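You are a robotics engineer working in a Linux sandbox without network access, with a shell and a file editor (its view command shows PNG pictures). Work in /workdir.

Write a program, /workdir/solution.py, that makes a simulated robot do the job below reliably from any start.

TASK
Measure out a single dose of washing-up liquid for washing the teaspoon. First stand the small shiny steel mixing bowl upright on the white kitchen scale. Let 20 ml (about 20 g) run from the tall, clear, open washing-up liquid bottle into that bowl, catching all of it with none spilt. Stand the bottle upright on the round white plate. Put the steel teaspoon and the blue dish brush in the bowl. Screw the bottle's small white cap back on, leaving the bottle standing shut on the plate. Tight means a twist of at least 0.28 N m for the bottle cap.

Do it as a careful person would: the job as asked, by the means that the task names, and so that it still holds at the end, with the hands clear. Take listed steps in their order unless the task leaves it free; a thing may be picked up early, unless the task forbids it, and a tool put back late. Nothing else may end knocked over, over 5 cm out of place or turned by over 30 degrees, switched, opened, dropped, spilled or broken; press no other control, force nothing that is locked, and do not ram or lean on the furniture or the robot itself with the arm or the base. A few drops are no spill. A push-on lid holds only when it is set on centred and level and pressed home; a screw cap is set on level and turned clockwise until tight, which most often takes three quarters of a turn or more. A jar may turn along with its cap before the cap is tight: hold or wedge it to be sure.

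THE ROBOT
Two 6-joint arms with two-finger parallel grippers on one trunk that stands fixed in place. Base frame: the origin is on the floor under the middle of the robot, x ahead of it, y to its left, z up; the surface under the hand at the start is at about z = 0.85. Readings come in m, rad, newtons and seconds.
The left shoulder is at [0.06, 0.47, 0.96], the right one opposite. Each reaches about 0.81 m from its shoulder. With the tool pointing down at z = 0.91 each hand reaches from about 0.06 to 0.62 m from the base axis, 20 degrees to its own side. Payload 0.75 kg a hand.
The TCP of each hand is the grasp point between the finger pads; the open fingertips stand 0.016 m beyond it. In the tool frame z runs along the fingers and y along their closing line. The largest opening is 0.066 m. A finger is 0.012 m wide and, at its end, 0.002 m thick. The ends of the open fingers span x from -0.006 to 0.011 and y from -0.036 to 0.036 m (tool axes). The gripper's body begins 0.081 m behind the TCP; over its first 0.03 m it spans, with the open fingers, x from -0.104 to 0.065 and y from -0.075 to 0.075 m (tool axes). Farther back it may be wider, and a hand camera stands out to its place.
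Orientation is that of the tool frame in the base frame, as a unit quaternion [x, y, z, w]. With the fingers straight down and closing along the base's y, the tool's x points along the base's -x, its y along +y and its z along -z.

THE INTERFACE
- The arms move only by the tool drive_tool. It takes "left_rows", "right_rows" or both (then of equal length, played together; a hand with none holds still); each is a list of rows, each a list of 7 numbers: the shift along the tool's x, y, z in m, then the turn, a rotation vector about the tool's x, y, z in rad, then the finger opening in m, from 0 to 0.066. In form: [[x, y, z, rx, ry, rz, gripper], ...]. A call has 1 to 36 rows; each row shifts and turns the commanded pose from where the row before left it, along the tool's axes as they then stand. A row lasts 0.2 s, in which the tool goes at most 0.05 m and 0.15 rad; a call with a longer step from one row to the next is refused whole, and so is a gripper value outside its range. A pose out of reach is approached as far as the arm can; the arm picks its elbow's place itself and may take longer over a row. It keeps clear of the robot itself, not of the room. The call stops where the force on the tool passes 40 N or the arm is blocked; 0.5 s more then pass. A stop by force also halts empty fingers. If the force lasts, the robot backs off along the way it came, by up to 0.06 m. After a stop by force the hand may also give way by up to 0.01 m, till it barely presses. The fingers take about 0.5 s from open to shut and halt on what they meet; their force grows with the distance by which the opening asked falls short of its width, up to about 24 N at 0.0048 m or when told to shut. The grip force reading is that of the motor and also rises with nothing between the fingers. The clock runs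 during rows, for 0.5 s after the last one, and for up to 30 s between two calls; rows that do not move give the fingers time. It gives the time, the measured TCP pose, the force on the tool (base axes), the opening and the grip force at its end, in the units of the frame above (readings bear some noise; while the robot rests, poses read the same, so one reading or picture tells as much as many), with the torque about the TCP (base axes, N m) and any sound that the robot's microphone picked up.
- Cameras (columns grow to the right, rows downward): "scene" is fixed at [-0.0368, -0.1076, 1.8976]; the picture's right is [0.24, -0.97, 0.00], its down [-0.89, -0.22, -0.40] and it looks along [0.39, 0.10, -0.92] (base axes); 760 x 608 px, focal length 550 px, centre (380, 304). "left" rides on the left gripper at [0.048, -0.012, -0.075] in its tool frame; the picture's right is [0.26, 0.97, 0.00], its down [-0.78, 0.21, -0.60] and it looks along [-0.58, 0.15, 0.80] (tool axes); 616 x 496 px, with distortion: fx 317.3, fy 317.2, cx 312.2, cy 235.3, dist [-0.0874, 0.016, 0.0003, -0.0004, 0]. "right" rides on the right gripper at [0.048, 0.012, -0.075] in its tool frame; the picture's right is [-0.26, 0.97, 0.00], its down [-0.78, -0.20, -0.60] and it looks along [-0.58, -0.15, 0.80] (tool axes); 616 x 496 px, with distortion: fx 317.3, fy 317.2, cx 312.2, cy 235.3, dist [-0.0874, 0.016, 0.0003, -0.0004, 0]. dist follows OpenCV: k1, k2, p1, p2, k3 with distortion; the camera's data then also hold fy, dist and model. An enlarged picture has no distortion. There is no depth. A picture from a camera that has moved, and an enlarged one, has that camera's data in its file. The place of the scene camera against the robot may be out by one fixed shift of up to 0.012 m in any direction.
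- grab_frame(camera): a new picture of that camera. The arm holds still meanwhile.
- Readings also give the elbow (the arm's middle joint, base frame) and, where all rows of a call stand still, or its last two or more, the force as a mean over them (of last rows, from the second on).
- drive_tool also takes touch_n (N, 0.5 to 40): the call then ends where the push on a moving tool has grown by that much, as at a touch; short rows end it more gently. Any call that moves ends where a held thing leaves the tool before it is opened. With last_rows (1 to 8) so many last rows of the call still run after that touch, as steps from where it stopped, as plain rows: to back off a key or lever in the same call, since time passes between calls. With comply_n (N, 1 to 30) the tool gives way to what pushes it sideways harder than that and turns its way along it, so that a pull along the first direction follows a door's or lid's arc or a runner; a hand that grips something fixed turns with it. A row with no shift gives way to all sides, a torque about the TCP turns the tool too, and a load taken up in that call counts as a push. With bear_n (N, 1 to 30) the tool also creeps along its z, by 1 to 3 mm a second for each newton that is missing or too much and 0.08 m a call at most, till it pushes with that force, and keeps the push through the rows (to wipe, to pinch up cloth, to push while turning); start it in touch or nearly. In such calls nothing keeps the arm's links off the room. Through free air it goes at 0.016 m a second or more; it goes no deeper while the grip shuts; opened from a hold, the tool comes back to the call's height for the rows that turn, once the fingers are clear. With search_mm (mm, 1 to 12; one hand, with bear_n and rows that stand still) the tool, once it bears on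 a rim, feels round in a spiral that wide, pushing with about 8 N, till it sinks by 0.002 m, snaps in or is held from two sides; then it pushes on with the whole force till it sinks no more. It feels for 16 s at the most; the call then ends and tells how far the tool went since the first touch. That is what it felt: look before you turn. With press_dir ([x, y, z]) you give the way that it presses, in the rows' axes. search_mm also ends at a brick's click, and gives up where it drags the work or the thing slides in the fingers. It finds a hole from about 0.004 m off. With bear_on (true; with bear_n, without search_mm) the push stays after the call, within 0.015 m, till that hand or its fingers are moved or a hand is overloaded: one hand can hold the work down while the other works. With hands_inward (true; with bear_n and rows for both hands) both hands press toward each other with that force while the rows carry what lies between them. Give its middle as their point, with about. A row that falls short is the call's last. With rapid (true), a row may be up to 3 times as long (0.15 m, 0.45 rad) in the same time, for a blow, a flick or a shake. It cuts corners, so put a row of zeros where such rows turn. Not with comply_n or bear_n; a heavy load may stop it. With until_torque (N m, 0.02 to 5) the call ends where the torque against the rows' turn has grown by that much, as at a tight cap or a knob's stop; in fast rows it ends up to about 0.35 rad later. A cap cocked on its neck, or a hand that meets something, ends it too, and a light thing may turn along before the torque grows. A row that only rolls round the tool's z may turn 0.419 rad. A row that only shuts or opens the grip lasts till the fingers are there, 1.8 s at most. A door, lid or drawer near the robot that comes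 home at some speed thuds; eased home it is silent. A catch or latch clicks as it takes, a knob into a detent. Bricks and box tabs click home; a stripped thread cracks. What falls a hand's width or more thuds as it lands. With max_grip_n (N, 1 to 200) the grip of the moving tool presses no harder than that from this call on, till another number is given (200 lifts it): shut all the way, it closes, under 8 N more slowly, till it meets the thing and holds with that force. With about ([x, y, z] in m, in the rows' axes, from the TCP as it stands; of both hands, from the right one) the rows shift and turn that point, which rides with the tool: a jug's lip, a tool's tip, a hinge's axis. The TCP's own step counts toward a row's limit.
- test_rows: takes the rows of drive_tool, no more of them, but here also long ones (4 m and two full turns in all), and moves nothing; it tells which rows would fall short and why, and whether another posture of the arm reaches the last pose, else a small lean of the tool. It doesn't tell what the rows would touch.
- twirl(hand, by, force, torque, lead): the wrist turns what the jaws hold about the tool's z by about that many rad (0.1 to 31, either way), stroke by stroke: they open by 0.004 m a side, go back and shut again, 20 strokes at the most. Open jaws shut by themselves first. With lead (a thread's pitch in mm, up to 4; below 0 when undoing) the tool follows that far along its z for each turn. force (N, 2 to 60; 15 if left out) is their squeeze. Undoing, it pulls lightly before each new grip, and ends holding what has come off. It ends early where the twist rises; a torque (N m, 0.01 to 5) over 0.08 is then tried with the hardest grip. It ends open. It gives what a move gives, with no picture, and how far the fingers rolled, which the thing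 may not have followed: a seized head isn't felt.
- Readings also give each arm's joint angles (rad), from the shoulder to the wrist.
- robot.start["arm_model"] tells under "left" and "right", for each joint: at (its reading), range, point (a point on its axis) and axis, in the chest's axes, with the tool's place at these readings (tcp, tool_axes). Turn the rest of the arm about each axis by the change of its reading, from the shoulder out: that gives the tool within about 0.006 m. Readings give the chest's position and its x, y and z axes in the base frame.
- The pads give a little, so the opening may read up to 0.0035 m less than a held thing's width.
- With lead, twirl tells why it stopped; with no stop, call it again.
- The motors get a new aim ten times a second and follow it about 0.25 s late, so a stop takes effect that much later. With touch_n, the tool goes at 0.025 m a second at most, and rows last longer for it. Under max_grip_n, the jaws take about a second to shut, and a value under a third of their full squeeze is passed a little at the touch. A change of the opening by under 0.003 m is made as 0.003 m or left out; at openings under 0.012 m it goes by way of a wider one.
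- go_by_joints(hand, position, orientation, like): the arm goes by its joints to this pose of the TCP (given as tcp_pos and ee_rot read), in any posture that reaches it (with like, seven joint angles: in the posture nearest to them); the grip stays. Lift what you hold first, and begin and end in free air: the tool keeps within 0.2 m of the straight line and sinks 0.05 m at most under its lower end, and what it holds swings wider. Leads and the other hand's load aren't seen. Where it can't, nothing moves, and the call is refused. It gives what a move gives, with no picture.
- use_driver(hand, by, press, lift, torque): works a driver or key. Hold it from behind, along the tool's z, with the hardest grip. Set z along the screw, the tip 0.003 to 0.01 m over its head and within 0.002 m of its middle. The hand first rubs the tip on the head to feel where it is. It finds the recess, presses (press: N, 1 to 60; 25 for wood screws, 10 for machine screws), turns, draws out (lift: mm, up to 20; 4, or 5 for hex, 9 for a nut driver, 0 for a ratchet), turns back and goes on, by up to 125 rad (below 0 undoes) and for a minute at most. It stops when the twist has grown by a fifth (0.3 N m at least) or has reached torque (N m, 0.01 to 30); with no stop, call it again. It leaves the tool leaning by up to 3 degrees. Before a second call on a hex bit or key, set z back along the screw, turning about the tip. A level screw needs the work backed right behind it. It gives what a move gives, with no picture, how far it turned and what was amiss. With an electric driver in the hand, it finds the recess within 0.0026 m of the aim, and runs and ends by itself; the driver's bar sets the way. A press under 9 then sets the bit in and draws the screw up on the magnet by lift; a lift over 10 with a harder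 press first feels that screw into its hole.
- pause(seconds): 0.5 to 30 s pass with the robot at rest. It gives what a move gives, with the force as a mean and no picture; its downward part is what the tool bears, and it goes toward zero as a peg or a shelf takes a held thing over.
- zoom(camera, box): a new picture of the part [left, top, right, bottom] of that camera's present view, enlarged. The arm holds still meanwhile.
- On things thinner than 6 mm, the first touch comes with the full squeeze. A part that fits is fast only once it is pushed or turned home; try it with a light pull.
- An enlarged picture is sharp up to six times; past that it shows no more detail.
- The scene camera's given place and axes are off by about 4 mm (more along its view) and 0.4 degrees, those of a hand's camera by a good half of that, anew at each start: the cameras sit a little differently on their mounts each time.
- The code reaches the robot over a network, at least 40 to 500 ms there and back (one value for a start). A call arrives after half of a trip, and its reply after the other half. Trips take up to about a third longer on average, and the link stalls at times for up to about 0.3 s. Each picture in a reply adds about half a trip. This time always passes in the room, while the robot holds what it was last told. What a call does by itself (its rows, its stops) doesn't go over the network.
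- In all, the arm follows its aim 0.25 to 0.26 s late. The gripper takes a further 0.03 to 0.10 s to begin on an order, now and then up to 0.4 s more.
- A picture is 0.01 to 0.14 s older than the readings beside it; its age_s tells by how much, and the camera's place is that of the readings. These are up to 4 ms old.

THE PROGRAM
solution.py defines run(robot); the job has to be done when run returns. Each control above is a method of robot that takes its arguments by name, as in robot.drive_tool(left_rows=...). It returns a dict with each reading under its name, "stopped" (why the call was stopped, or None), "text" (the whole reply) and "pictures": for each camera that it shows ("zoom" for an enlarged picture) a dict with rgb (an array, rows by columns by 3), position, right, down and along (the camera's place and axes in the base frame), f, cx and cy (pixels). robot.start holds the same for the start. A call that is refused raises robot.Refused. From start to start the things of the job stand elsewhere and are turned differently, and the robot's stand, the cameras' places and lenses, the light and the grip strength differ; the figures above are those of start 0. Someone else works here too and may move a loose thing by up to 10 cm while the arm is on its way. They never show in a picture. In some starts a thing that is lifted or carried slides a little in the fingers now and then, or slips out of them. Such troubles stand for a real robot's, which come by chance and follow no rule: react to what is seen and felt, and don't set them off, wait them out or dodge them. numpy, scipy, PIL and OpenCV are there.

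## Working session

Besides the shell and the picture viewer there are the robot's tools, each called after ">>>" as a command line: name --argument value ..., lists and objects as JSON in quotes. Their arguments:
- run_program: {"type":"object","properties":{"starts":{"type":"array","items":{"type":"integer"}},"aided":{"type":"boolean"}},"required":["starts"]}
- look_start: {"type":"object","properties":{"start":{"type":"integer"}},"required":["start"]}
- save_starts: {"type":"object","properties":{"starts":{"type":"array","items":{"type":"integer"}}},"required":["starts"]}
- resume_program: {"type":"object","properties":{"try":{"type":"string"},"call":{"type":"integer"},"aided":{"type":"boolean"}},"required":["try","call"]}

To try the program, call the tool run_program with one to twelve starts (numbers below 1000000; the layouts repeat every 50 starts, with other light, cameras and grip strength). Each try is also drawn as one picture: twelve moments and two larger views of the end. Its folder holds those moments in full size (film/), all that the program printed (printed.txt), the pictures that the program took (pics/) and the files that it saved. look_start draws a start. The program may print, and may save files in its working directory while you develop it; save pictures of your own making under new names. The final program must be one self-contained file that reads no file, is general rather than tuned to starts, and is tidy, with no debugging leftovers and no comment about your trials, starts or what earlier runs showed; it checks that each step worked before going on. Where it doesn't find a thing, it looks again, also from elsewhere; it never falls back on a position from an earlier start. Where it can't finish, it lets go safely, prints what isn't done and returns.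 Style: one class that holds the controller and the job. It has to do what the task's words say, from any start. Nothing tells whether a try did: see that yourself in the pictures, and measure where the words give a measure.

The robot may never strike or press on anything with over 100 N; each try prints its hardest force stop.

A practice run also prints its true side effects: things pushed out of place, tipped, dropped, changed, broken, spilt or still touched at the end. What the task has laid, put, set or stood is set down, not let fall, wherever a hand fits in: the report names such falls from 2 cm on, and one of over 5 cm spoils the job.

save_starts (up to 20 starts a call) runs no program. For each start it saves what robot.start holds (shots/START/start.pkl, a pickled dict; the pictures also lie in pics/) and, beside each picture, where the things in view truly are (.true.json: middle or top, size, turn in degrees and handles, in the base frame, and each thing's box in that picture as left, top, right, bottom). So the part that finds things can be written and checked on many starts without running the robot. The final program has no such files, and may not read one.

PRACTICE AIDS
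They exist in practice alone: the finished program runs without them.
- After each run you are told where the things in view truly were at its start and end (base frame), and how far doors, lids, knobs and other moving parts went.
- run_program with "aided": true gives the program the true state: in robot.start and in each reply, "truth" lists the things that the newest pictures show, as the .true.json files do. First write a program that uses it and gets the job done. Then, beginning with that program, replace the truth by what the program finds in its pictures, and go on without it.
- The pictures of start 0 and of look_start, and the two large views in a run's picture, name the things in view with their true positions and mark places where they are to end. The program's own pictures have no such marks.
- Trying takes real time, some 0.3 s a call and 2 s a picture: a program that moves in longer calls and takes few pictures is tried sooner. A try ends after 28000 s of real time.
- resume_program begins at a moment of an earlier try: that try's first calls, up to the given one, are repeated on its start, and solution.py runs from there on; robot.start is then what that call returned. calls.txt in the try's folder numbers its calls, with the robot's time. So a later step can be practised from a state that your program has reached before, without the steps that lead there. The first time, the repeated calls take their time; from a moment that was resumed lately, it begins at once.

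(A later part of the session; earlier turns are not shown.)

```bash
cd /workdir && cat src/c_camera.py src/d_edges.py
```

```text
    # ------------------------------------------------------------------ cameras

    def view(self, camera, picture):
        """A picture with its camera's data and the arm's posture."""
        return dict(picture, camera=camera, q=None if camera == "scene" else self.read_joints(camera),
                    position=np.array(picture["position"], float),
                    axes=np.array([picture[name] for name in ("right", "down", "along")], float).T)

    def corrected(self, view, errors=None):
        """The view with its camera where it truly is."""
        errors = self.errors if errors is None else errors
        if view["camera"] == "scene":
            return dict(view, position=view["position"] + errors[3:6], axes=self.turn(errors[:3]) @ view["axes"])
        hand = view["camera"]
        mount = errors[12 + 12 * HANDS.index(hand):][:6]
        point, axes = self.forward(hand, view["q"])
        true_point, true_axes = self.forward(hand, view["q"] + self.zeros(hand, errors))
        return dict(view, position=true_point + true_axes @ (axes.T @ (view["position"] - point) + mount[3:]),
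                    axes=true_axes @ self.turn(mount[:3]) @ axes.T @ view["axes"])

    @staticmethod
    def project(view, points):
        """The pixels at which points show."""
        local = (np.asarray(points) - view["position"]) @ view["axes"]
        x, y = (local[..., k] / np.maximum(local[..., 2], 1e-3) for k in (0, 1))
        if view.get("dist") is not None:
            k1, k2, p1, p2, k3 = view["dist"]
            r = np.minimum(x * x + y * y, 4)
            scale = 1 + r * (k1 + r * (k2 + r * k3))
            x, y = x * scale + 2 * p1 * x * y + p2 * (r + 2 * x * x), y * scale + p1 * (r + 2 * y * y) + 2 * p2 * x * y
        return np.stack([view["cx"] + view["f"] * x, view["cy"] + view.get("fy", view["f"]) * y], -1)

    @staticmethod
    def inside(view, pixels, border=1):
        height, width = view["rgb"].shape[:2]
        return ((pixels > border) & (pixels < [width - 1 - border, height - 1 - border])).all(-1)

    def sample(self, view, points, image=None):
        """The picture's colours at a grid of points, and which of them are in view."""
        pixels = self.project(view, points).astype(np.float32)
        image = view["rgb"] if image is None else image
        return cv2.remap(image, pixels, None, cv2.INTER_LINEAR, borderMode=cv2.BORDER_REPLICATE), self.inside(view, pixels)

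    def grab(self, camera):
        if camera != "scene":
            self.ask("pause", seconds=0.5)
        return self.view(camera, self.ask("grab_frame", camera=camera)["pictures"][camera])

    def enlarge(self, view, point, reach):
        """A new, enlarged picture by the view's camera of all within reach of a point."""
        placed = self.corrected(view)
        size = np.array(view["rgb"].shape[1::-1], float)
        half = reach * view["f"] / max((point - placed["position"]) @ placed["axes"][:, 2], 0.02)
        half = size * np.clip(half / size[1], 1 / 14, 0.49)
        middle = np.clip(self.project(placed, point), half + 1, size - half - 1)
        reply = self.ask("zoom", camera=view["camera"], box=[*(middle - half).tolist(), *(middle + half).tolist()])
        return self.view(view["camera"], reply["pictures"]["zoom"])

    # ------------------------------------------------------------------ calibration by the water marks on the counter

    @staticmethod
    def map_points(rows, columns):
        return np.stack([MAP_CORNER[0] - CELL * rows, MAP_CORNER[1] - CELL * columns, COUNTER + 0.0 * rows], -1)

    def on_counter(self, points, errors=None):
        """Where points of the map, which is drawn with the scene camera as given, truly lie."""
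        errors = self.errors if errors is None else errors
        eye = self.cameras["scene"]["position"] + errors[3:6]
        rays = (points - self.cameras["scene"]["position"]) @ self.turn(errors[:3]).T
        return eye + rays * (COUNTER - eye[2]) / rays[..., 2:]

    def faint_marks(self, view, points):
        """The faint bright marks that the view shows at a grid of points, and where it shows bare counter."""
        image, seen = self.sample(view, points)
        height = view["position"][2] - COUNTER
        seen &= ((points - view["position"]) ** 2).sum(-1) < 0.0035 * height * view["f"]
        grey = image.mean(-1, dtype=np.float32)
        level = np.log(grey + 8)
        marks = cv2.GaussianBlur(level, (0, 0), 1.2) - cv2.GaussianBlur(level, (0, 0), 4)
        other = ~seen | (marks < -0.06) | (marks > 0.16) | (grey < 35)
        bare = cv2.dilate(other.astype(np.uint8), cv2.getStructuringElement(cv2.MORPH_ELLIPSE, (19, 19))) == 0
        return marks * bare, bare

    def draw_map(self):
        """Map the marks on the counter from enlarged pictures of the scene camera."""
        points = self.map_points(*np.indices(MAP_SHAPE))
        self.marks, known = np.zeros(MAP_SHAPE, np.float32), np.zeros(MAP_SHAPE, bool)
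        whole = self.grab("scene")
        tiles = [self.enlarge(whole, np.array([0.5, y, COUNTER]), 0.235) for y in STRIPS]
        for view in tiles + [whole]:
            marks, bare = self.faint_marks(view, points)
            bare &= self.sample(view, points, self.unhidden(self.corrected(view), "counter", COUNTER * UP))[0] > 0.5
            self.marks[bare & ~known] = marks[bare & ~known]
            known |= bare

    @staticmethod
    def clear_marks(marks, least, share):
        """The cells of a map's marks, the clearest first, that have at least a share of bare counter around them."""
        strength = cv2.GaussianBlur(np.maximum(marks, 0) ** 2, (0, 0), 4)
        peaks = (strength == cv2.dilate(strength, np.ones((17, 17)))) & (strength > least ** 2)
        cells = np.argwhere(peaks & (cv2.blur(np.float32(marks != 0), (23, 23)) > share))
        return cells[np.argsort(-strength[tuple(cells.T)])]

    def match_marks(self, view, reach, most):
        """For the clearest marks in a view: their cells, and how well they fit the map at each shift within reach."""
        marks, _ = self.faint_marks(view, self.on_counter(self.map_points(*np.indices(MAP_SHAPE))))
        cells, half = self.clear_marks(marks, 0.006, 0.8)[:most], 11
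        padded, patches, span = np.pad(self.marks, reach + half), np.pad(marks, half), 2 * (reach + half) + 1
        grain = np.random.default_rng(0).normal(0, 0.002, (span, span)).astype(np.float32)
        fits = [cv2.matchTemplate(padded[i:i + span, j:j + span] + grain, patches[i:i + 2 * half + 1, j:j + 2 * half + 1],
                                  cv2.TM_CCOEFF_NORMED) for i, j in cells]
        return cells, np.array(fits)

    def nudged(self, view, change):
        return dict(view, position=view["position"] + change[3:], axes=self.turn(change[:3]) @ view["axes"])

    def rough_fit(self, view, spread, reach):
        """The turn and shift of a hand's camera that lays most of the marks in its view on marks of the map."""
        cells, fits = self.match_marks(view, reach, 45)
        if len(cells) < 5:
            return None
        widened = np.array([cv2.dilate(fit, np.ones((7, 7))) for fit in fits])
        peaks = np.argwhere((fits == widened) & (fits > 0.55))
        peaks = peaks[np.argsort(-fits[tuple(peaks.T)])[:4 * len(cells)]]
        if len(peaks) < 4:
            return None
        rays = self.map_points(*cells.T) - view["position"]
        motions = [np.cross(axis, rays) for axis in np.eye(3)] + [axis + 0 * rays for axis in np.eye(3)]
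        slopes = np.stack([(m - rays * m[:, 2:] / rays[:, 2:])[:, :2] for m in motions], -1) * spread / CELL
        triples = peaks[np.random.default_rng(0).integers(len(peaks), size=(30000, 3))]
        a, b = slopes[triples[..., 0]].reshape(-1, 6, 6) / 1.5, (reach - triples[..., 1:]).reshape(-1, 6, 1) / 1.5
        guesses = np.linalg.solve(a.transpose(0, 2, 1) @ a + np.eye(6), a.transpose(0, 2, 1) @ b)[..., 0]
        shifts = np.rint(reach - np.einsum("nij,kj->kni", slopes, guesses)).astype(int)
        within = ((shifts >= 0) & (shifts <= 2 * reach)).all(-1)
        shifts = shifts.clip(0, 2 * reach)
        agreement = (widened[np.arange(len(cells)), shifts[..., 0], shifts[..., 1]] - 0.45).clip(0) * within
        return guesses[np.argmax(agreement.sum(1) - 0.02 * (guesses ** 2).sum(1))] * spread

    def register(self, view):
        """Pixels of a hand's picture and the points of the map that they show, or None."""
        placed = self.corrected(view)
        known = sum(sighting[0]["camera"] == view["camera"] for sighting in self.sightings) >= 3
        spread = np.repeat([0.015, 0.004] if known else [0.05, 0.012], 3)
        change = self.rough_fit(placed, spread, 25 if known else 70)
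        if change is None:
            return None
        for reach in (9, 4):
            pixels, cells = [], []
            for cell, fit in zip(*self.match_marks(self.nudged(placed, change), reach, 70)):
                i, j = np.unravel_index(fit.argmax(), fit.shape)
                if fit[i, j] > 0.6 and 0 < min(i, j) and max(i, j) < 2 * reach:
                    fine = [0.5 * (a - c) / (a - 2 * b + c) for a, b, c in (fit[i - 1:i + 2, j], fit[i, j - 1:j + 2])]
                    pixels.append(self.project(self.nudged(placed, change), self.on_counter(self.map_points(*cell))))
                    cells.append(cell + np.add([i, j], fine) - reach)
            if len(cells) < 7:
                return None
            pixels, points = np.array(pixels), self.map_points(*np.transpose(cells))

            def misses(change):
                return self.project(self.nudged(placed, change), self.on_counter(points)) - pixels

            change = least_squares(lambda c: np.r_[2 * misses(c).ravel(), 0.3 * c / spread], change, loss="cauchy",
                                   x_scale=spread).x
        good = np.linalg.norm(misses(change), axis=1) < 1.2
        return (pixels[good], points[good]) if good.sum() >= max(7, 0.7 * len(good)) else None

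    def note_fingertips(self, view):
        """Add up how well the open fingertips' outlines fit a hand's picture at each shift."""
        hand, level = view["camera"], np.log(view["rgb"].mean(-1, dtype=np.float32) + 30)
        shifts = np.mgrid[-22:22.1:0.5, -22:22.1:0.5].reshape(2, -1).T
        mirror, fits = np.array([SIDE[hand], 1]), []
        for outline in TIP_OUTLINES:
            sides = np.diff(outline, axis=0)
            points = (outline[:-1] + np.linspace(0.08, 0.92, 14)[:, None, None] * sides).reshape(-1, 2)
            outward = np.tile(0.8 * sides[:, ::-1] * [1, -1] / np.linalg.norm(sides, axis=1)[:, None], (14, 1))
            centre = np.array([view["cx"], 0])
            out, within = (cv2.remap(level, ((points + step - centre) * mirror + centre + shifts[:, None]).astype(np.float32),
                                     None, cv2.INTER_LINEAR) for step in (outward, -outward))
            fits.append(np.minimum(out - within, 0.8).mean(1))
        total = fits + self.tips.get(hand, {"total": np.zeros(1)})["total"]
        self.tips[hand] = {"total": total, "shifts": shifts[total.argmax(1)], "view": dict(view, rgb=None)}

    def tip_misses(self, hand, errors):
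        """How far the fingertips show from where they would with these errors, in pixels."""
        view, middles = self.tips[hand]["view"], TIP_MIDDLES * [1, SIDE[hand], 1]
        point, axes = self.forward(hand, view["q"])
        true_point, true_axes = self.forward(hand, view["q"] + self.zeros(hand, errors))
        shown = self.project(view, point + middles @ axes.T) + self.tips[hand]["shifts"]
        return (self.project(self.corrected(view, errors), true_point + middles @ true_axes.T) - shown).ravel()

    def mark_misses(self, sighting, errors):
        view, pixels, points = sighting
        return (self.project(self.corrected(view, errors), self.on_counter(points, errors)) - pixels).ravel()

    def learn_from(self, view):
        """Refine the cameras' places and the joints' zeros with a hand's picture. Tells whether it was of use."""
        match = self.register(view)
        if match is None:
            return False
        sightings = self.sightings + [(dict(view, rgb=None), *match)]

        def misses(errors):
            pixels = [self.mark_misses(sighting, errors) for sighting in sightings]
            pixels += [self.tip_misses(hand, errors) for hand in self.tips]
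            return np.r_[1.5 * np.concatenate(pixels), errors / SPREAD]

        errors = least_squares(misses, self.errors, x_scale=SPREAD, loss="soft_l1", f_scale=2, max_nfev=12).x
        if np.abs(self.mark_misses(sightings[-1], errors)).mean() > 0.9 or np.abs(errors / SPREAD).max() > 4.5:
            return False
        self.sightings, self.errors = sightings, errors
        return True

    def foreseen(self, hand, q):
        """The view, without its picture, that a hand's camera has at the true joint angles q."""
        view = self.cameras[hand]
        (point, axes), (to_point, to_axes) = self.forward(hand, view["q"]), self.forward(hand, q - self.zeros(hand))
        return dict(view, q=q - self.zeros(hand), axes=to_axes @ axes.T @ view["axes"],
                    position=to_point + to_axes @ axes.T @ (view["position"] - point))

    def telling(self, sighting):
        """What a sighting tells about the errors, as an information matrix in units of their spread."""
        here = self.mark_misses(sighting, self.errors)
        slopes = np.array([self.mark_misses(sighting, self.errors + 0.01 * step) - here for step in np.diag(SPREAD)]) / 0.01
        return slopes @ slopes.T / (0.1 + 0.01 * len(here))

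    def stations(self, hand):
        """Postures in free air from which a hand's camera has many marks in view, with what each would tell."""
        marks, found = self.map_points(*self.clear_marks(self.marks, 0.011, 0.97).T), []
        least, most = [0.24, 0.05, 1.05, -1.8, 0.7, -2.2], [0.56, 0.55, 1.25, 0.4, 1.7, 2.2]
        for x, y, z, azimuth, pitch, roll in np.random.default_rng(0).uniform(least, most, (1500, 6)):
            for q in self.postures(hand, np.array([x, y * SIDE[hand], z]), self.tool(azimuth * SIDE[hand], pitch, roll), 0.15):
                view = self.foreseen(hand, q)
                pixels, rays = self.project(view, marks), marks - view["position"]
                far = np.linalg.norm(rays, axis=1)
                between_fingers = np.abs(pixels[:, 0] - view["cx"]) < 30 + 0.25 * pixels[:, 1]
                seen = self.inside(view, pixels, 15) & (between_fingers | (pixels[:, 1] < 135))
                seen &= (far < 0.52) & (rays[:, 0] > -0.2 * far)
                if q[2] > 0.9 and abs(q[3]) < 1.4 and q[4] > 0.3 and seen.sum() > 5 and self.clearance(hand, [q]) > 0.04:
                    found.append((seen.sum(), q, (view, pixels[seen], marks[seen])))
        found.sort(key=lambda station: -station[0])
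        return [(q, self.telling(sighting)) for _, q, sighting in found[:80]]

    def calibrate(self, hand):
        """Look at the counter from the most telling postures until four pictures have fitted the map."""
        self.note_fingertips(self.grab(hand))
        stations, used = self.stations(hand), 0
        for _ in range(min(10, len(stations))):
            known = sum(map(self.telling, self.sightings), np.eye(len(SPREAD)))
            gains = [np.linalg.slogdet(known + tells)[1] - 0.7 * np.abs(q - self.joints(hand)).max() for q, tells in stations]
            self.travel(hand, stations.pop(int(np.argmax(gains)))[0])
            view = self.grab(hand)
            self.note_fingertips(view)
            used += self.learn_from(view)
            if used == 4:
                break
        if used < 2:
            raise RuntimeError(f"the {hand} camera's place can't be found")

    def calibrate_all(self):
        self.draw_map()
        for hand in HANDS:
            self.calibrate(hand)
            self.park(hand)

    # ------------------------------------------------------------------ matching shapes to pictures

    @staticmethod
    def refine(corners, step):
        """Points along a line through the corners, at most a step apart."""
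        corners = np.asarray(corners, float)
        counts = (np.linalg.norm(np.diff(corners, axis=0), axis=1) / step).astype(int) + 1
        return np.vstack([np.linspace(a, b, n, endpoint=False) for a, b, n in zip(corners, corners[1:], counts)] + [corners[-1]])

    def shape(self, name):
        """A thing's sharp edges as points and tangents, and its body as a grid of points with the normals between them."""
        if name not in self.shapes:
            around = np.linspace(0, 2 * np.pi, 91)
            lines = [np.c_[x + r * np.cos(around), y + r * np.sin(around), z + 0 * around] for x, y, z, r in RINGS.get(name, [])]
            lines += [np.multiply(outline, [1, side, 1]) for outline in OUTLINES.get(name, []) for side in (-1, 1)]
            lines = [self.refine(line, 0.001) for line in lines] or [np.zeros((1, 3))]
            points = np.vstack([(line[1:] + line[:-1]) / 2 for line in lines])
            tangents = np.vstack([np.diff(line, axis=0) for line in lines])
            z, a, b = self.refine(BODIES.get(name, np.zeros((1, 3))), 0.003).T[..., None]
            grid = np.stack([a * np.cos(around), b * np.sin(around), z + 0 * around], -1)
            normals = np.cross(grid[:-1, 1:] - grid[1:, :-1], grid[1:, 1:] - grid[:-1, :-1])
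            normals = normals / np.linalg.norm(normals, axis=2, keepdims=True)
            self.shapes[name] = points, tangents, grid, np.concatenate([normals, normals[:, :1]], 1)
        return self.shapes[name]

    def edges(self, name, eye):
        """Points on the edges that a thing shows to an eye, and the edges' directions there, all in the thing's frame."""
        points, tangents, grid, normals = self.shape(name)
        facing = np.einsum("ijk,ijk->ij", normals, eye - grid[:-1])
        for di, dj in ((1, 0), (0, 1)):
            i, j = np.nonzero(facing[di:, dj:] * facing[:len(facing) - di, :facing.shape[1] - dj] < 0)
            share = (facing[i, j] / (facing[i, j] - facing[i + di, j + dj]))[:, None]
            rim = grid[i + di, j + dj]
            points = np.vstack([points, rim])
            tangents = np.vstack([tangents, np.cross((1 - share) * normals[i, j] + share * normals[i + di, j + dj], eye - rim)])
        return points, tangents / np.linalg.norm(tangents, axis=1, keepdims=True)

    def hiding(self, view, name, point):
        """Groups of balls that may hide a thing at a point from a view: higher things, the arms and their loads."""
        for other in set(BALLS) & set(self.obstacles) - {name}:
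            posts = self.obstacles[other]
            yield posts[posts[:, 3] > point[2] + 0.002][:, [0, 1, 3, 2]] + [0, 0, 0, 0.007]
        for hand in HANDS:
            load, body = np.split(self.body(hand, self.joints(hand)), [len(self.load[hand])])
            if self.holds(hand) != name:
                yield from (load, body[0:6:2] * [1, 1, 1, 1.15], body[1:6:2] * [1, 1, 1, 1.15])
            if hand != view["camera"]:
                yield from (body[6:12], body[12:], np.array([body[-1], [*SHOULDER[hand], 0.05]]))

    def unhidden(self, view, name, point):
        """For each pixel of a true view: 1 if a thing at a point could show in it, else 0."""
        mask = np.ones(view["rgb"].shape[:2], np.float32)
        circle = np.array([self.heading(angle)[:2] for angle in np.arange(16) * np.pi / 8])
        for balls in self.hiding(view, name, point):
            depths = (balls[:, :3] - view["position"]) @ view["axes"][:, 2]
            balls, depths = balls[depths > 1.5 * balls[:, 3]], depths[depths > 1.5 * balls[:, 3]]
            rims = self.project(view, balls[:, :3])[:, None] + (view["f"] * balls[:, 3] / depths)[:, None, None] * circle
            if len(rims):
                cv2.fillConvexPoly(mask, cv2.convexHull(rims.clip(-9999, 9999).reshape(-1, 2).round().astype(np.int32)), 0)
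        return mask

    def edge_view(self, view, name, point, grain, doubt=0.15):
        """The true view, shrunk to pixels of about grain at a point, with each pixel's edge and whether it isn't hidden.

        An edge is the unit vector at twice its angle, times its clearness. A thing's hidden edges count against it by doubt."""
        view = self.corrected(view)
        shrink = min(np.linalg.norm(point - view["position"]) / (view["f"] * grain), 1)
        small = cv2.resize(view["rgb"].astype(np.float32), None, fx=shrink, fy=shrink, interpolation=cv2.INTER_AREA)
        view = dict(view, rgb=small, f=view["f"] * shrink, fy=view.get("fy", view["f"]) * shrink,
                    cx=(view["cx"] + 0.5) * shrink - 0.5, cy=(view["cy"] + 0.5) * shrink - 0.5)
        level = cv2.GaussianBlur(np.log(small + 20), (0, 0), 0.6)
        if name == "brush":
            level = 0.3 * (level[..., 2] - level[..., 0] - 0.25).clip(0)
        x, y = (np.atleast_3d(cv2.Scharr(level, -1, *order)) / 32 for order in ((1, 0), (0, 1)))
        cosine, sine, power = (cv2.GaussianBlur(part.mean(-1), (0, 0), 0.7) for part in (x * x - y * y, 2 * x * y, x * x + y * y))
        usual = 0.6 * power + cv2.GaussianBlur(power, (0, 0), 3) + 0.006 ** 2
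        edges = np.dstack([cosine / usual, sine / usual, np.ones_like(usual)])
        return dict(view, doubt=doubt, edges=edges * self.unhidden(view, name, point)[..., None])

    def fits(self, name, view, place, shifts):
        """How well a thing's edges lie on those of an edge view, at each of the shifts (x, y) from a place.

        The edges that run in a thing's main direction count for less, or any straight line would fit."""
        turn = self.about_z(place[3])
        points, tangents = self.edges(name, (view["position"] - place[:3]) @ turn)
        points = place[:3] + points @ turn.T
        pixels = self.project(view, points)
        kept = np.unique(np.rint(pixels / 3) @ [1, 1e4], return_index=True)[1]
        kept = kept[self.inside(view, pixels[kept], -0.3 * len(view["rgb"]))]
        if len(kept) < 12:
            return np.zeros(len(shifts))
        points, pixels, tangents = points[kept], pixels[kept], tangents[kept] @ turn.T
        along, forth, aside = (self.project(view, points + 1e-3 * way) - pixels for way in (tangents, *np.eye(3)[:2]))
        places = np.c_[np.ones(len(shifts)), 1e3 * shifts].astype(np.float32) @ np.float32([pixels, forth, aside]).reshape(3, -1)
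        found = cv2.remap(view["edges"], places.reshape(len(shifts), -1, 2), None, cv2.INTER_LINEAR)
        angle = 2 * np.arctan2(along[:, 0], -along[:, 1])
        ways = np.c_[np.cos(angle), np.sin(angle)]
        weights = np.zeros((len(kept), 3, 2), np.float32)
        weights[:, :2, 0] = ways - 0.6 * ways.mean(0)
        weights[:, 2, 1] = (weights[:, :2, 0] * ways).sum(1)
        agreeing, seen = (found.reshape(len(shifts), -1) @ weights.reshape(-1, 2)).T
        return agreeing / (seen + view["doubt"] * (weights[:, 2, 1].sum() - seen) + 4)

    def match(self, name, view, near, reach, swing, step, expected=None):
        """The fit and the place of the best match on a grid of places within reach of one and turned by up to swing.

        Where the view leaves it open, the place keeps to the one expected."""
        ticks = np.arange(-np.ceil(reach / step), np.ceil(reach / step) + 1) * step
        shifts = np.stack(np.meshgrid(ticks, ticks), -1).reshape(-1, 2)
        swing, lever = min(swing, PERIODS[name] / 2), FRAMES[name][2]
        best = (-np.inf, near)
        shapes = (name, "upturned spoon") if name == "spoon" and name in self.taken_at else (name,)
        for shape, turn in itertools.product(shapes, np.linspace(-swing, swing, 2 * round(swing * lever / step) + 1)):
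            fits = self.fits(shape, view, near + [0, 0, 0, turn], shifts)
            if expected is not None:
                off = near + [0, 0, 0, turn] - expected
                fits -= 0.06 * np.log1p((((off[:2] + shifts) ** 2).sum(1) + (0.05 * off[3]) ** 2) / 0.006 ** 2)
            if fits.max() > best[0]:
                best = fits.max(), near + [*shifts[fits.argmax()], 0, turn]
        return best
```

```bash
cd /workdir && cat src/d_finding.py src/e_handling.py
```

```text
    # ------------------------------------------------------------------ finding the things

    def floor(self, name, point):
        """The height on which a thing stands at a point."""
        for thing, under, reach, height in (("bowl", "scale", 0.08, PAN_HEIGHT), ("bottle", "plate", 0.06, PLATE_FLOOR),
                                            ("cap", "bottle", 0.025, BOTTLE_HEIGHT - CAP_DEPTH)):
            if name == thing and under in self.obstacles and self.apart(point, self.found[under]) < reach:
                return self.found[under][2] + height
        return COUNTER

    def spot(self, place, offset):
        """A point given in the frame of a thing at a place (x, y, z, turn)."""
        return place[:3] + np.asarray(offset) @ self.about_z(place[3]).T

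    def cap_on(self):
        return "cap" in self.found and self.found["cap"][2] > COUNTER

    def note(self, name, place):
        balls = np.array(BALLS[name])
        x, y, z = self.spot(place, balls[:, :3]).T
        self.found[name], self.obstacles[name] = place, np.c_[x, y, balls[:, 3], z + balls[:, 3]]
        if name == "bottle" and self.cap_on():
            self.note("cap", place + [0, 0, BOTTLE_HEIGHT - CAP_DEPTH, 0])
        return place

    def locate(self, name, view, near, doubt=0.15):
        """The fit and the place of a thing near a rough place, in a view or, from afar, in an enlarged one."""
        middle, frame, lever = FRAMES[name]
        place = np.r_[near[:2], self.floor(name, near), near[3]]
        centre, expected = place[:3] + middle * UP, place
        if np.linalg.norm(centre - view["position"]) > 0.001 * view["f"]:
            view, expected = self.enlarge(view, centre, frame), None
        coarse, fine = (0.001, 0.0005) if name == "spoon" else (0.0015, 0.0006)
        rough, sharp = (self.edge_view(view, name, centre, grain, doubt) for grain in (coarse, fine))
        matches = []
        for turn in np.arange(0, 180, 30) * DEG if name == "bottle" and expected is None else [0]:
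            first = self.match(name, rough, place + [0, 0, 0, turn], 0.016, 0.3, 0.8 * coarse, expected)[1]
            matches.append(self.match(name, sharp, first, 1.5 * coarse, 1.5 * coarse / max(lever, 0.001), 0.8 * fine, expected))
        return max(matches, key=lambda match: match[0] + 0.025 * (match is matches[0]))

    def search(self, name, camera, strip=None):
        """The fit and the place of the best match for a thing on the counter, in a new picture or an enlarged strip of it.

        The back of the counter is cluttered, so the likely places at its front are looked at first."""
        view, swing = self.grab(camera), 0.1 if name == "scale" else np.pi
        middle, reach = (view["position"][1], np.inf if camera == "scene" else 0.4) if strip is None else (strip, 0.17)
        centre = np.array([0.5, middle, COUNTER + FRAMES[name][0]])
        part, grain = (view, GRAINS[name]) if strip is None else (self.enlarge(view, centre, 0.235), 0.6 * GRAINS[name])
        edges = self.edge_view(part, name, centre, grain, 1)
        front = self.found["scale"][0] + FRONT_EDGE if "scale" in self.found else 0.3
        tiles = itertools.product(front + np.arange(0.033, 0.42, 0.066), np.arange(-0.69, 0.56, 0.066))
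        likely = [self.match(name, edges, np.array([x, y, COUNTER, 0]), 0.033, swing, 1.5 * grain)
                  for x, y in tiles if abs(y - middle) < reach]
        best = (-np.inf, None)
        for _, place in sorted(likely, key=lambda match: 0.25 * match[1][0] - match[0])[:7]:
            match = self.locate(name, view, place, 0.5 if name in ("spoon", "bottle") else 0.15)
            best = max(best, match, key=lambda match: match[0])
            if best[0] > CERTAIN[name] + 0.08:
                break
        return best

    def lookouts(self, hand, aim):
        """Poses from which a hand's camera has a wide, free view of the counter around a point."""
        for swing, pitch, far in itertools.product((0, -0.5, 0.5), (90, 75, 60, 45), (0.38, 0.3)):
            axes = self.tool(self.bearing(aim - SHOULDER[hand]) + swing, pitch * DEG)
            yield abs(swing) + 0.01 * (90 - pitch) - 4 * (far - 0.38), [(aim - axes @ [-0.04, 0, far], axes)]

    def looks(self, name, cameras):
        """One look for a thing after another: where it was, everywhere, with the free arms aside, closer, from their hands."""
        for camera in cameras if name in self.found else ():
            fit, place = self.locate(name, self.cameras[camera] if camera == "scene" else self.grab(camera), self.found[name])
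            yield fit + EXPECTED, place
        yield self.search(name, "scene")
        hands = [hand for hand in HANDS if self.grip[hand] > 0]
        for hand in hands:
            self.park(hand)
        fit, guess = self.search(name, "scene")
        yield fit, guess
        last = self.found.get(name, self.found.get("bottle", guess))[:2]
        for strip in sorted(STRIPS, key=lambda y: abs(y - last[1])):
            yield self.search(name, "scene", strip)
        aims = sorted(itertools.product((0.36, 0.56), (-0.55, -0.25, 0.05, 0.35)), key=lambda aim: self.apart(aim, last))
        for aim in [guess] * int(fit + EXPECTED > CERTAIN[name]) + [last] + aims if hands and self.sightings else ():
            aim = self.at_height(aim, COUNTER)
            hand = min(hands, key=lambda hand: self.apart(aim, SHOULDER[hand]))
            if self.can(hand, self.lookouts(hand, aim)):
                self.travel(hand, self.choose(hand, self.lookouts(hand, aim))[0])
                match = self.search(name, hand)
                self.park(hand)
                yield match

    def find(self, name, cameras=("scene",)):
        """The place (x, y, z, turn) of a thing as it is seen now."""
        for fit, place in self.looks(name, cameras):
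            if fit > CERTAIN[name]:
                return self.note(name, place)
        raise RuntimeError(f"the {name} isn't to be seen")

    def known(self, name):
        """The place at which a thing was last seen or left."""
        return self.found[name] if name in self.found else self.find(name)

    def find_held_cap(self):
        """Where the middle of the cap's lower edge lies in the frame of the right tool. The cap may have slid or swung."""
        view = self.grab("right")
        point, axes = self.pose("right")
        edges = self.edge_view(view, "cap", point, 0.0004)
        across, best = np.arange(-0.012, 0.0121, 0.0003), (0.3, None)
        for depth, swing in itertools.product(np.arange(0.012, 0.034, 0.0005), np.arange(-16, 17, 2) * DEG):
            turn = axes @ self.about_y(swing) * [1, -1, -1]
            from_cap = dict(edges, position=(edges["position"] - point - depth * axes[:, 2]) @ turn, axes=turn.T @ edges["axes"])
            fits = self.fits("cap", from_cap, np.zeros(4), np.c_[across, 0 * across])
            if fits.max() > best[0]:
                best = fits.max(), np.array([across[fits.argmax()], 0, depth])
        if best[1] is None:
            raise RuntimeError("the cap doesn't sit straight in the hand")
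        return best[1]

    def find_mouth(self, rough, axes):
        """Hold the cap at two places beside the bottle's mouth, and find the neck's faint rings in both pictures."""
        ticks = np.arange(-0.012, 0.0121, 0.0003)
        shifts, fits = np.stack(np.meshgrid(ticks, ticks), -1).reshape(-1, 2), 0
        for side in (-0.012, 0.012):
            self.move("right", (rough + 0.018 * UP - axes @ (self.held["right"][1] + [0.03, side, 0]), axes))
            view = self.enlarge(self.grab("right"), rough, 0.04)
            fits += self.fits("mouth", self.edge_view(view, "mouth", rough + 0.01 * UP, 0.0004), np.r_[rough, 0], shifts) / 2
        if fits.max() < 0.25:
            raise RuntimeError("the bottle's mouth isn't to be seen")
        return rough + [*shifts[fits.argmax()], 0]

    def read_display(self, view):
        """The number on the scale's display in an enlarged picture, or None."""
        rows, columns = np.mgrid[-130:130, -220:220] * 0.0002
        points = self.spot(self.found["scale"], DISPLAY + np.stack([-rows, -columns, 0 * rows], -1))
        grey = self.sample(self.corrected(view), points)[0].mean(-1)
        _, labels, boxes, _ = cv2.connectedComponentsWithStats((grey < 0.42 * np.median(grey)).astype(np.uint8))
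        number = ""
        for label in np.argsort(boxes[:, 0]):
            x, y, width, height, _ = boxes[label]
            if 50 < height < 85 and 30 < width < 65 and abs(y + height / 2 - 130) < 60:
                ink = cv2.resize(np.float32(labels[y:y + height, x:x + width] == label), (5, 8), interpolation=cv2.INTER_AREA)
                misfits = np.sqrt(((DIGITS - ink.ravel()) ** 2).mean(1))
                number += str(misfits.argmin()) if misfits.min() < 0.2 else "?"
        return int(number[:-1]) if number[:-1].isdigit() else None

    def weigh(self, view, last=None):
        """What the scale shows once it has come to rest, read with the camera of a view."""
        for _ in range(8):
            weight = self.read_display(self.enlarge(view, self.spot(self.found["scale"], DISPLAY), 0.04))
            if weight is not None and weight == last:
                return weight
            last = weight
            self.ask("pause", seconds=2)
        raise RuntimeError("the scale can't be read")

    # ------------------------------------------------------------------ taking and putting

    @staticmethod
    def tip_depth(axes, opening):
        """How far the lowest corner of the fingertips lies under the TCP."""
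        corners = np.array([[x, side * (opening / 2 + 0.002), 0.016] for x in (-0.006, 0.011) for side in (-1, 1)])
        return -(corners @ axes[2]).min()

    def approach(self, hand, name, plans, touch=(), suits=None):
        """Bring the hand to the start of the best plan for a thing and make sure of its place. Gives the plan's poses."""
        cameras = ("scene", hand) if name == "bottle" or hand in self.held else (hand, "scene")
        for _ in range(4):
            planned = self.known(name)
            q, poses = self.choose(hand, plans(planned), (name, "counter", *touch), suits)
            self.travel(hand, q)
            seen = self.find(name, cameras)
            turned = self.wrap(seen[3] - planned[3], PERIODS[name])
            if name == "bottle" and abs(turned) < 0.55:  # Its outline hardly shows so small a turn.
                turned = 0
            if self.apart(seen, planned) < 0.008 and abs(turned) < 0.12:
                self.note(name, np.r_[seen[:3], planned[3] + turned])
                if np.abs(self.joints(hand) - q).max() > 0.15:
                    self.travel(hand, q)
                turn = self.about_z(turned)
                return [(seen[:3] + turn @ (point - planned[:3]), turn @ axes) for point, axes in poses]
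        raise RuntimeError(f"the {name} doesn't stay where it is seen")

    def approach_open(self, hand, name, grips, opening=OPEN, suits=None):
        self.grip[hand] = opening
        return self.approach(hand, name, grips, suits=suits)

    def check_grip(self, hand, name):
        if not GAPS[name][0] < self.gap(hand) < GAPS[name][1]:
            raise RuntimeError(f"the {name} isn't held")

    def grasp(self, hand, name):
        self.fingers(hand, 0)
        self.check_grip(hand, name)

    def lift(self, hand, name, height):
        """Shut the fingers on a thing and raise it. The bottle tapers, so they close if it slides down."""
        self.taken_at[name] = point, axes = self.pose(hand)
        self.grasp(hand, name)
        place, balls, gap = self.found[name], np.array(BALLS[name]), self.gap(hand)
        self.held[hand] = name, axes.T @ (place[:3] - point), axes.T @ self.about_z(place[3])
        self.load[hand] = np.c_[(self.spot(place, balls[:, :3]) - point) @ axes, balls[:, 3]]
        del self.obstacles[name]
        self.move(hand, (point + height * UP, axes), free=False)
        self.check_grip(hand, name)
        if name == "bottle" and self.gap(hand) < gap - 0.00065:
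            raise RuntimeError("the bottle has slid in the fingers")

    def holding_at(self, hand, point, yaw):
        """The tool's pose that has the held thing standing at a point, turned by yaw."""
        _, offset, turn = self.held[hand]
        axes = self.about_z(yaw) @ turn.T
        return point - axes @ offset, axes

    def part_with(self, hand):
        """Stop counting the held thing as part of the hand, and note where it is left."""
        name, offset, turn = self.held.pop(hand)
        point, axes = self.pose(hand)
        point, self.load[hand] = point + axes @ offset, np.zeros((0, 4))
        self.note(name, np.r_[point[:2], self.floor(name, point), self.bearing(axes @ turn[:, 0])])

    def let_go(self, hand, wider, *shifts):
        """Open the fingers wider and take the hand away by the first of the shifts that is free, or else by the freest."""
        if hand in self.held:
            self.part_with(hand)
        self.fingers(hand, self.gap(hand) + wider)
        point, axes = self.pose(hand)
        paths = [path for path in (self.trace(hand, [(point + shift, axes)], step=0.012) for shift in shifts) if path]
        rooms = [self.clearances(hand, path, [*self.found, "counter"]).clip(None, 0.01).mean() for path in paths]
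        if paths:
            self.follow(hand, paths[np.argmax(rooms - 0.001 * np.arange(len(paths)))], free=False)

    def put_back(self, hand):
        """Set the held thing down where it was taken. It may hang lower in the fingers than it did."""
        point, axes = self.taken_at[self.holds(hand)]
        options = [(-10 * above, [(point + above * UP, axes), (point, axes)]) for above in (0.075, 0.05)]
        q, ((over, _), _) = self.choose(hand, options, ["counter"])
        self.travel(hand, q)
        self.lower(hand, point, axes, over[2] - point[2], 0.004)

    def clear(self, hand):
        """After a mishap: put back or let go of what a hand holds, and take the hand away."""
        if hand in self.held:
            self.fingers(hand, 0)
            if self.gap(hand) > 0.001:
                self.put_back(hand)
        if self.grip[hand] == 0 or self.clearance(hand, [self.joints(hand)]) < 0.02:
            back = -self.pose(hand)[1][:, 2]
            self.let_go(hand, 0.03, 0.085 * back, 0.045 * back, 0.06 * UP, 0.02 * UP)
        self.grip[hand] = OPEN
        self.park(hand)
```

```bash
cd /workdir && sed -n 1,280p src/f_job.py
```

```text
    # ------------------------------------------------------------------ the steps of the job

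    def find_large_things(self):
        """Find what the arms have to keep clear of. Until then they keep above all of it."""
        self.obstacles["rest"] = [WHOLE_COUNTER]
        scale, *_ = map(self.find, ("scale", "bowl", "plate", "bottle"))
        self.obstacles["rest"] = [(*self.spot(scale, [x, y, 0])[:2], radius, COUNTER + height) for x, y, radius, height in TAKEN]

    def survey(self):
        """Find the things and calibrate the cameras and the arms; first of all, if the hands have to help in looking."""
        for hand in HANDS:
            self.park(hand)
        try:
            self.find_large_things()
        except RuntimeError:
            self.calibrate_all()
            self.find_large_things()
        self.calibrate_all()
        self.find_large_things()
        for name in ("brush", "spoon", "cap"):
            with contextlib.suppress(RuntimeError):
                self.find(name)

    def bowl_on_scale(self):
        return self.apart(self.find("bowl"), self.found["scale"]) < 0.035

    def stand_bowl(self):
        """Take the bowl by its rim and stand it on the scale, unless it stands there."""
        def grips(bowl):
            toward = self.bearing(SHOULDER["left"] - bowl[:3])
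            carried = self.about_z(self.bearing(SHOULDER["left"] - scale[:3]) - toward)
            for swing, lean, roll in itertools.product(*map(np.radians, (range(-60, 61, 15), range(-30, 31, 10), (-90, 90)))):
                axes = self.tool(toward + swing + np.pi, 78 * DEG, roll) @ self.about_y(lean)
                rim = 0.099 * self.heading(toward + swing) + 0.09 * UP
                stretch = np.linalg.norm(scale[:3] + 0.05 * UP + carried @ (rim - HAND * axes[:, 2]) - SHOULDER["left"])
                yield (0.3 * abs(swing) + 0.5 * abs(lean) + 20 * max(stretch - 0.57, 0),
                       [(bowl[:3] + rim - 0.06 * axes[:, 2], axes), (bowl[:3] + rim, axes)])

        def settings():
            for aside, yaw in itertools.product((0, 0.008, 0.016), np.arange(-60, 61, 10) * DEG):
                point, axes = self.holding_at("left", self.spot(scale, [0, aside, PAN_HEIGHT]), self.found["bowl"][3] + yaw)
                yield 25 * aside + 0.2 * abs(yaw), [(point + 0.035 * UP, axes), (point, axes)]

        if self.bowl_on_scale():
            return
        scale = self.find("scale")
        self.move("left", *self.approach_open("left", "bowl", grips, 0.05), within=0.002)
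        self.lift("left", "bowl", 0.055)
        over, (point, axes) = self.choose("left", settings(), ["scale"], from_here=True)[1]
        self.move("left", over, step=0.015)
        self.check_grip("left", "bowl")
        self.lower("left", point, axes, 0.018, 0.001)
        self.let_go("left", 0.035, -0.06 * axes[:, 2])
        self.park("left")
        if not self.bowl_on_scale():
            raise RuntimeError("the bowl isn't on the scale")

    def approach_bowl(self, hand, plans, touch=()):
        poses = self.approach(hand, "bowl", plans, touch)
        if self.found["bowl"][2] == COUNTER:
            raise RuntimeError("the bowl has left the scale")
        return poses

    def work_place(self):
        """The nearest place for the plate at which the left hand reaches the bottle and the right one its neck."""
        plate, scale = self.found["plate"][:3], self.found["scale"]
        places = plate + np.array([[x, y, 0] for x in np.arange(-0.2, 0.051, 0.005) for y in np.arange(-0.1, 0.3, 0.005)])
        left, right = (np.linalg.norm((places - SHOULDER[hand])[:, :2], axis=1) for hand in HANDS)
        faults = (left - 0.785).clip(0) + (right - 0.4).clip(0) + (scale[0] + FRONT_EDGE + 0.05 - places[:, 0]).clip(0)
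        for name in set(self.found) & set(self.obstacles) - {"plate"}:
            if self.apart(self.found[name], plate) > 0.06:
                posts = np.array(self.obstacles[name])
                room = (np.linalg.norm(places[:, None, :2] - posts[:, :2], axis=2) - posts[:, 2]).min(1)
                faults += 2 * (PLATE_RADIUS + 0.01 - room).clip(0)
        return places[np.argmin(np.linalg.norm(places - plate, axis=1) + 10 * faults)]

    def slide_plate(self, target):
        """Push the plate, with the bottle on it, toward a place with the fingertips of the right hand; aslant if need be."""
        def pushes(plate):
            for swing, pitch, roll in itertools.product(range(-60, 61, 15), (90, 82, 75, 68, 60, 52), (0, np.pi)):
                toward = self.bearing(target - plate[:3]) + swing * DEG
                axes = self.tool(toward, pitch * DEG, roll)
                behind = (0.006 + self.tip_depth(axes, OPEN)) * UP - (0.102 + 0.01 * np.cos(pitch * DEG)) * self.heading(toward)
                start = plate[:3] + behind - 0.015 * self.heading(toward)
                cost = 0.02 * (90 - pitch) + 0.06 * abs(swing)
                yield cost, [(start + 0.05 * UP, axes), (start, axes), (plate[:3] + behind, axes)]

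        *way_down, (point, axes) = self.approach_open("right", "plate", pushes)
        ahead, way = self.heading(self.bearing(point - way_down[1][0])), target - self.found["plate"][:3]
        way = ahead * max(way @ ahead, way @ way / (2 * max(way @ ahead, 0.02)))
        if self.plate_home is None:
            self.plate_home = self.found["plate"][:3]
        self.move("right", *way_down, within=0.003)
        self.move("right", (point + way, axes), step=0.005, free=False)
        for name in ("plate", "bottle") if self.found["bottle"][2] > COUNTER else ("plate",):
            self.note(name, self.found[name] + [*way, 0])
        self.move("right", (point + way - 0.02 * ahead, axes), (point + way - 0.02 * ahead + 0.05 * UP, axes))
        self.park("right")

    def drag_plate(self, target):
        """Draw the empty plate to a place with the two fingertips of the right hand in its well."""
        def grips(plate):
            toward = self.bearing(target - plate[:3])
            point = plate[:3] + 0.04 * self.heading(toward) + (PLATE_FLOOR + 0.018) * UP
            for roll in (0, np.pi):
                axes = self.tool(toward, np.pi / 2, roll)
                yield 0, [(point + 0.058 * UP, axes), (point, axes)]

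        _, (point, axes) = self.approach_open("right", "plate", grips)
        way = target - self.found["plate"][:3]
        if self.plate_home is None:
            self.plate_home = self.found["plate"][:3]
        self.lower("right", point, axes, 0.012, 0.01)
        way += 0.012 * self.heading(self.bearing(way))
        self.move("right", (point - 0.008 * UP, axes), (point - 0.008 * UP + way, axes), step=0.005, free=False)
        self.note("plate", np.r_[target, 0])
        self.move("right", (point + 0.06 * UP + way, axes), free=False)
        self.park("right")

    def bring_plate_near(self):
        """Slide the plate to where both hands reach a bottle on it, if it stands too far off."""
        for _ in range(5):
            if self.apart(self.find("plate"), self.work_place()) < 0.016:
                break
            (self.slide_plate if self.found["bottle"][2] > COUNTER else self.drag_plate)(self.work_place())

    def return_plate(self):
        """Slide the plate back to where it stood."""
        for _ in range(5):
            if self.plate_home is None or self.apart(self.find("plate"), self.plate_home) < 0.025:
                return
            self.find("bottle")
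            self.slide_plate(self.plate_home)
        raise RuntimeError("the plate isn't back in its place")

    def cap_grips(self, cap, pitches=(90,)):
        toward = self.bearing(cap[:3] - SHOULDER["right"])
        for pitch, swing in itertools.product(pitches, np.array([0, -20, 20, -45, 45, -90, 90]) * DEG):
            axes = self.tool(toward + swing, pitch * DEG)
            point = cap[:3] + (0.005 + self.tip_depth(axes, 0.033)) * UP
            point -= (point[2] - cap[2] - 0.014) * np.tan((90 - pitch) * DEG) * self.heading(toward + swing)
            yield 0.02 * (90 - pitch) + 0.2 * abs(swing), [(point + 0.055 * UP, axes), (point, axes)]

    def handy(self, point):
        """Whether the right hand can take the cap from above at a point while the bottle stands on the plate."""
        plate, shoulder = self.found["plate"][:3], SHOULDER["right"]
        swing = self.wrap(self.bearing(point - shoulder) - self.bearing(plate - shoulder))
        return 0.3 < self.apart(point, shoulder) < 0.54 and swing < -0.33 and self.apart(point, plate) > 0.145

    def lay_cap_ready(self):
        """Move the cap to the nearest handy place."""
        def settings():
            cap, scale = self.found["cap"], self.found["scale"]
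            for x, y in itertools.product(np.arange(FRONT_EDGE + 0.06, FREE_DEPTH, 0.02), np.arange(-0.85, -0.25, 0.02)):
                target = self.spot(scale, [x, y, 0])
                if self.handy(target) and all(self.apart(target, post) > post[2] + 0.08 for post in self.obstacles["rest"]):
                    swing = self.bearing(target - SHOULDER["right"]) - self.bearing(cap[:3] - SHOULDER["right"])
                    point, axes = self.holding_at("right", target, cap[3] + swing)
                    yield 5 * self.apart(target, cap), [(point + 0.05 * UP, axes), (point, axes)]

        poses = self.approach_open("right", "cap", lambda cap: self.cap_grips(cap, (90, 80, 70, 60, 50)))
        self.move("right", *poses, within=0.0015)
        self.lift("right", "cap", 0.05)
        over, (point, axes) = self.choose("right", settings(), ["counter"], from_here=True)[1]
        self.move("right", over, step=0.02)
        self.check_grip("right", "cap")
        self.lower("right", point, axes, 0.014, 0.003)
        self.let_go("right", 0.035, 0.055 * UP)
        self.find("cap", ("right", "scene"))
        self.park("right")

    def prepare(self):
        """Make room for the work with two hands before the bottle stands in the way."""
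        self.bring_plate_near()
        if not self.handy(self.known("cap")[:3]):
            self.lay_cap_ready()

    @staticmethod
    def wrist_up(q):
        """Whether the wrist is bent the way that leaves its roll free for pouring."""
        return q[4] < 0

    def turn_bottle(self):
        """Turn the standing bottle's length toward the right arm. Its neck is oval and falls in line with the fingers."""
        def grips(bottle):
            neck = bottle[:3] + (BOTTLE_HEIGHT - 0.009) * UP
            angle = self.wrap(self.bearing(neck - SHOULDER["right"]) - bottle[3], np.pi)
            choices = np.radians([(0, 20, 40, 55), (0, 10, 25, 45), (0, 10, 20, 30)])
            for end, askew, short, pitch in itertools.product((0, np.pi), *choices):
                first, last = (self.tool(bottle[3] + end + np.sign(angle) * turn, pitch) for turn in (askew, abs(angle) - short))
                if askew <= abs(angle) - short > 0.2:
                    yield (0.6 * askew + 3 * short + pitch,
                           [(neck - 0.07 * first[:, 2], first), (neck, first), (neck, last), (neck - 0.07 * last[:, 2], last)])

        ready, first, last, clear = self.approach_open("right", "bottle", grips, suits=self.wrist_up)
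        self.move("right", ready, first, within=0.003)
        self.grasp("right", "neck")
        self.move("right", last, step=0.006, free=False)
        self.note("bottle", np.r_[self.found["bottle"][:3], self.bearing(last[1][:, 2])])
        self.let_go("right", OPEN, clear[0] - last[0])
        self.park("right")

    def take_bottle(self):
        """Take the bottle across its narrow side, having turned it first if that can't be reached."""
        def grips(bottle):
            for azimuth, height in itertools.product(bottle[3] + np.array([0, np.pi]), (0.15, 0.165)):
                axes = self.tool(azimuth, 0)
                point = bottle[:3] + height * UP + 0.004 * axes[:, 2]
                yield 20 * (height - 0.15), [(point - 0.095 * axes[:, 2], axes), (point, axes), (point + 0.06 * UP, axes)]

        self.grip["right"] = OPEN
        for _ in range(3):
            if self.can("right", grips(self.find("bottle")), ["bottle"], self.wrist_up):
                break
            self.turn_bottle()
        self.move("right", *self.approach("right", "bottle", grips, suits=self.wrist_up)[:2], within=0.002)
        self.lift("right", "bottle", 0.06)

    def watch_scale(self):
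        """Point the left hand's camera at the display."""
        def stations():
            for side in (38, 25, 50, 10):
                toward = self.found["scale"][3] - side * DEG
                point = self.spot(self.found["scale"], DISPLAY) - 0.164 * self.heading(toward) + 0.16 * UP
                yield 0.01 * abs(side - 38), [(point, self.tool(toward, 80 * DEG))]

        self.grip["left"] = OPEN
        self.travel("left", self.choose("left", stations())[0])
        return self.grab("left")

    def pour(self, view, tilt):
        """Dip the tilted bottle again and again, as far as gives a few grams each time, until the dose is there within a gram."""
        level, weight = self.joints("right")[5] + tilt, self.weigh(view)
        tilt, running = tilt + 12 * DEG, False
        while weight < self.empty_weight + DOSE - 1 and tilt < 117 * DEG:
            self.check_grip("right", "bottle")
            dip, rest = (np.r_[self.joints("right")[:5], level - angle] for angle in (tilt, tilt - 4 * DEG))
            self.follow("right", self.sweep(self.joints("right"), dip, 0.09) + [dip] * 2 + [rest] * 4, free=False)
            gained = self.weigh(view, None if running else weight) - weight
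            if gained < -5:
                raise RuntimeError("the bowl has left the scale")
            weight += gained
            flow = max(gained, 0) + (3 if gained > 0 and not running else 0)
            wanted = np.clip((self.empty_weight + DOSE - weight) / 2.2, 1, 3.5)
            tilt += DEG * (0.5 * (wanted ** 0.67 - flow ** 0.67) + 0.04 * gained)
            running |= gained > 0

    def dose(self):
        """Tip the bottle over the bowl while the left hand's camera reads the scale."""
        def pourings(bowl):
            length = BOTTLE_HEIGHT - self.held["right"][1][0]
            for azimuth in np.arange(-10, 61, 5) * DEG:
                point = bowl[:3] - (length + 0.025) * self.heading(azimuth + np.pi / 2) + 0.185 * UP
                tipped = [(point, self.tool(azimuth, 0, -tilt * DEG)) for tilt in (70, 118)]
                yield abs(azimuth - 15 * DEG), [(point + 0.01 * UP, self.tool(azimuth, 0)), *tipped]

        self.stand_bowl()
        self.take_bottle()
        upright, tipped, _ = self.approach_bowl("right", pourings)
        view = self.watch_scale()
        if self.empty_weight is None:
            self.empty_weight = self.weigh(view)
        self.move("right", tipped, step=0.02, within=0.003)
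        try:
            self.pour(view, 70 * DEG)
        finally:
            self.move("right", tipped, step=0.02, free=False)
            self.ask("pause", seconds=1.5)
            self.move("right", upright, step=0.02, free=False)
        weight = self.weigh(view)
        self.park("left")
        if weight < self.empty_weight + DOSE - 1:
            raise RuntimeError(f"only {weight - self.empty_weight} g ran from the bottle")
        self.weight = weight

    def bottle_on_plate(self):
        return self.apart(self.find("plate"), self.find("bottle")) < 0.03

    def stand_bottle(self):
```

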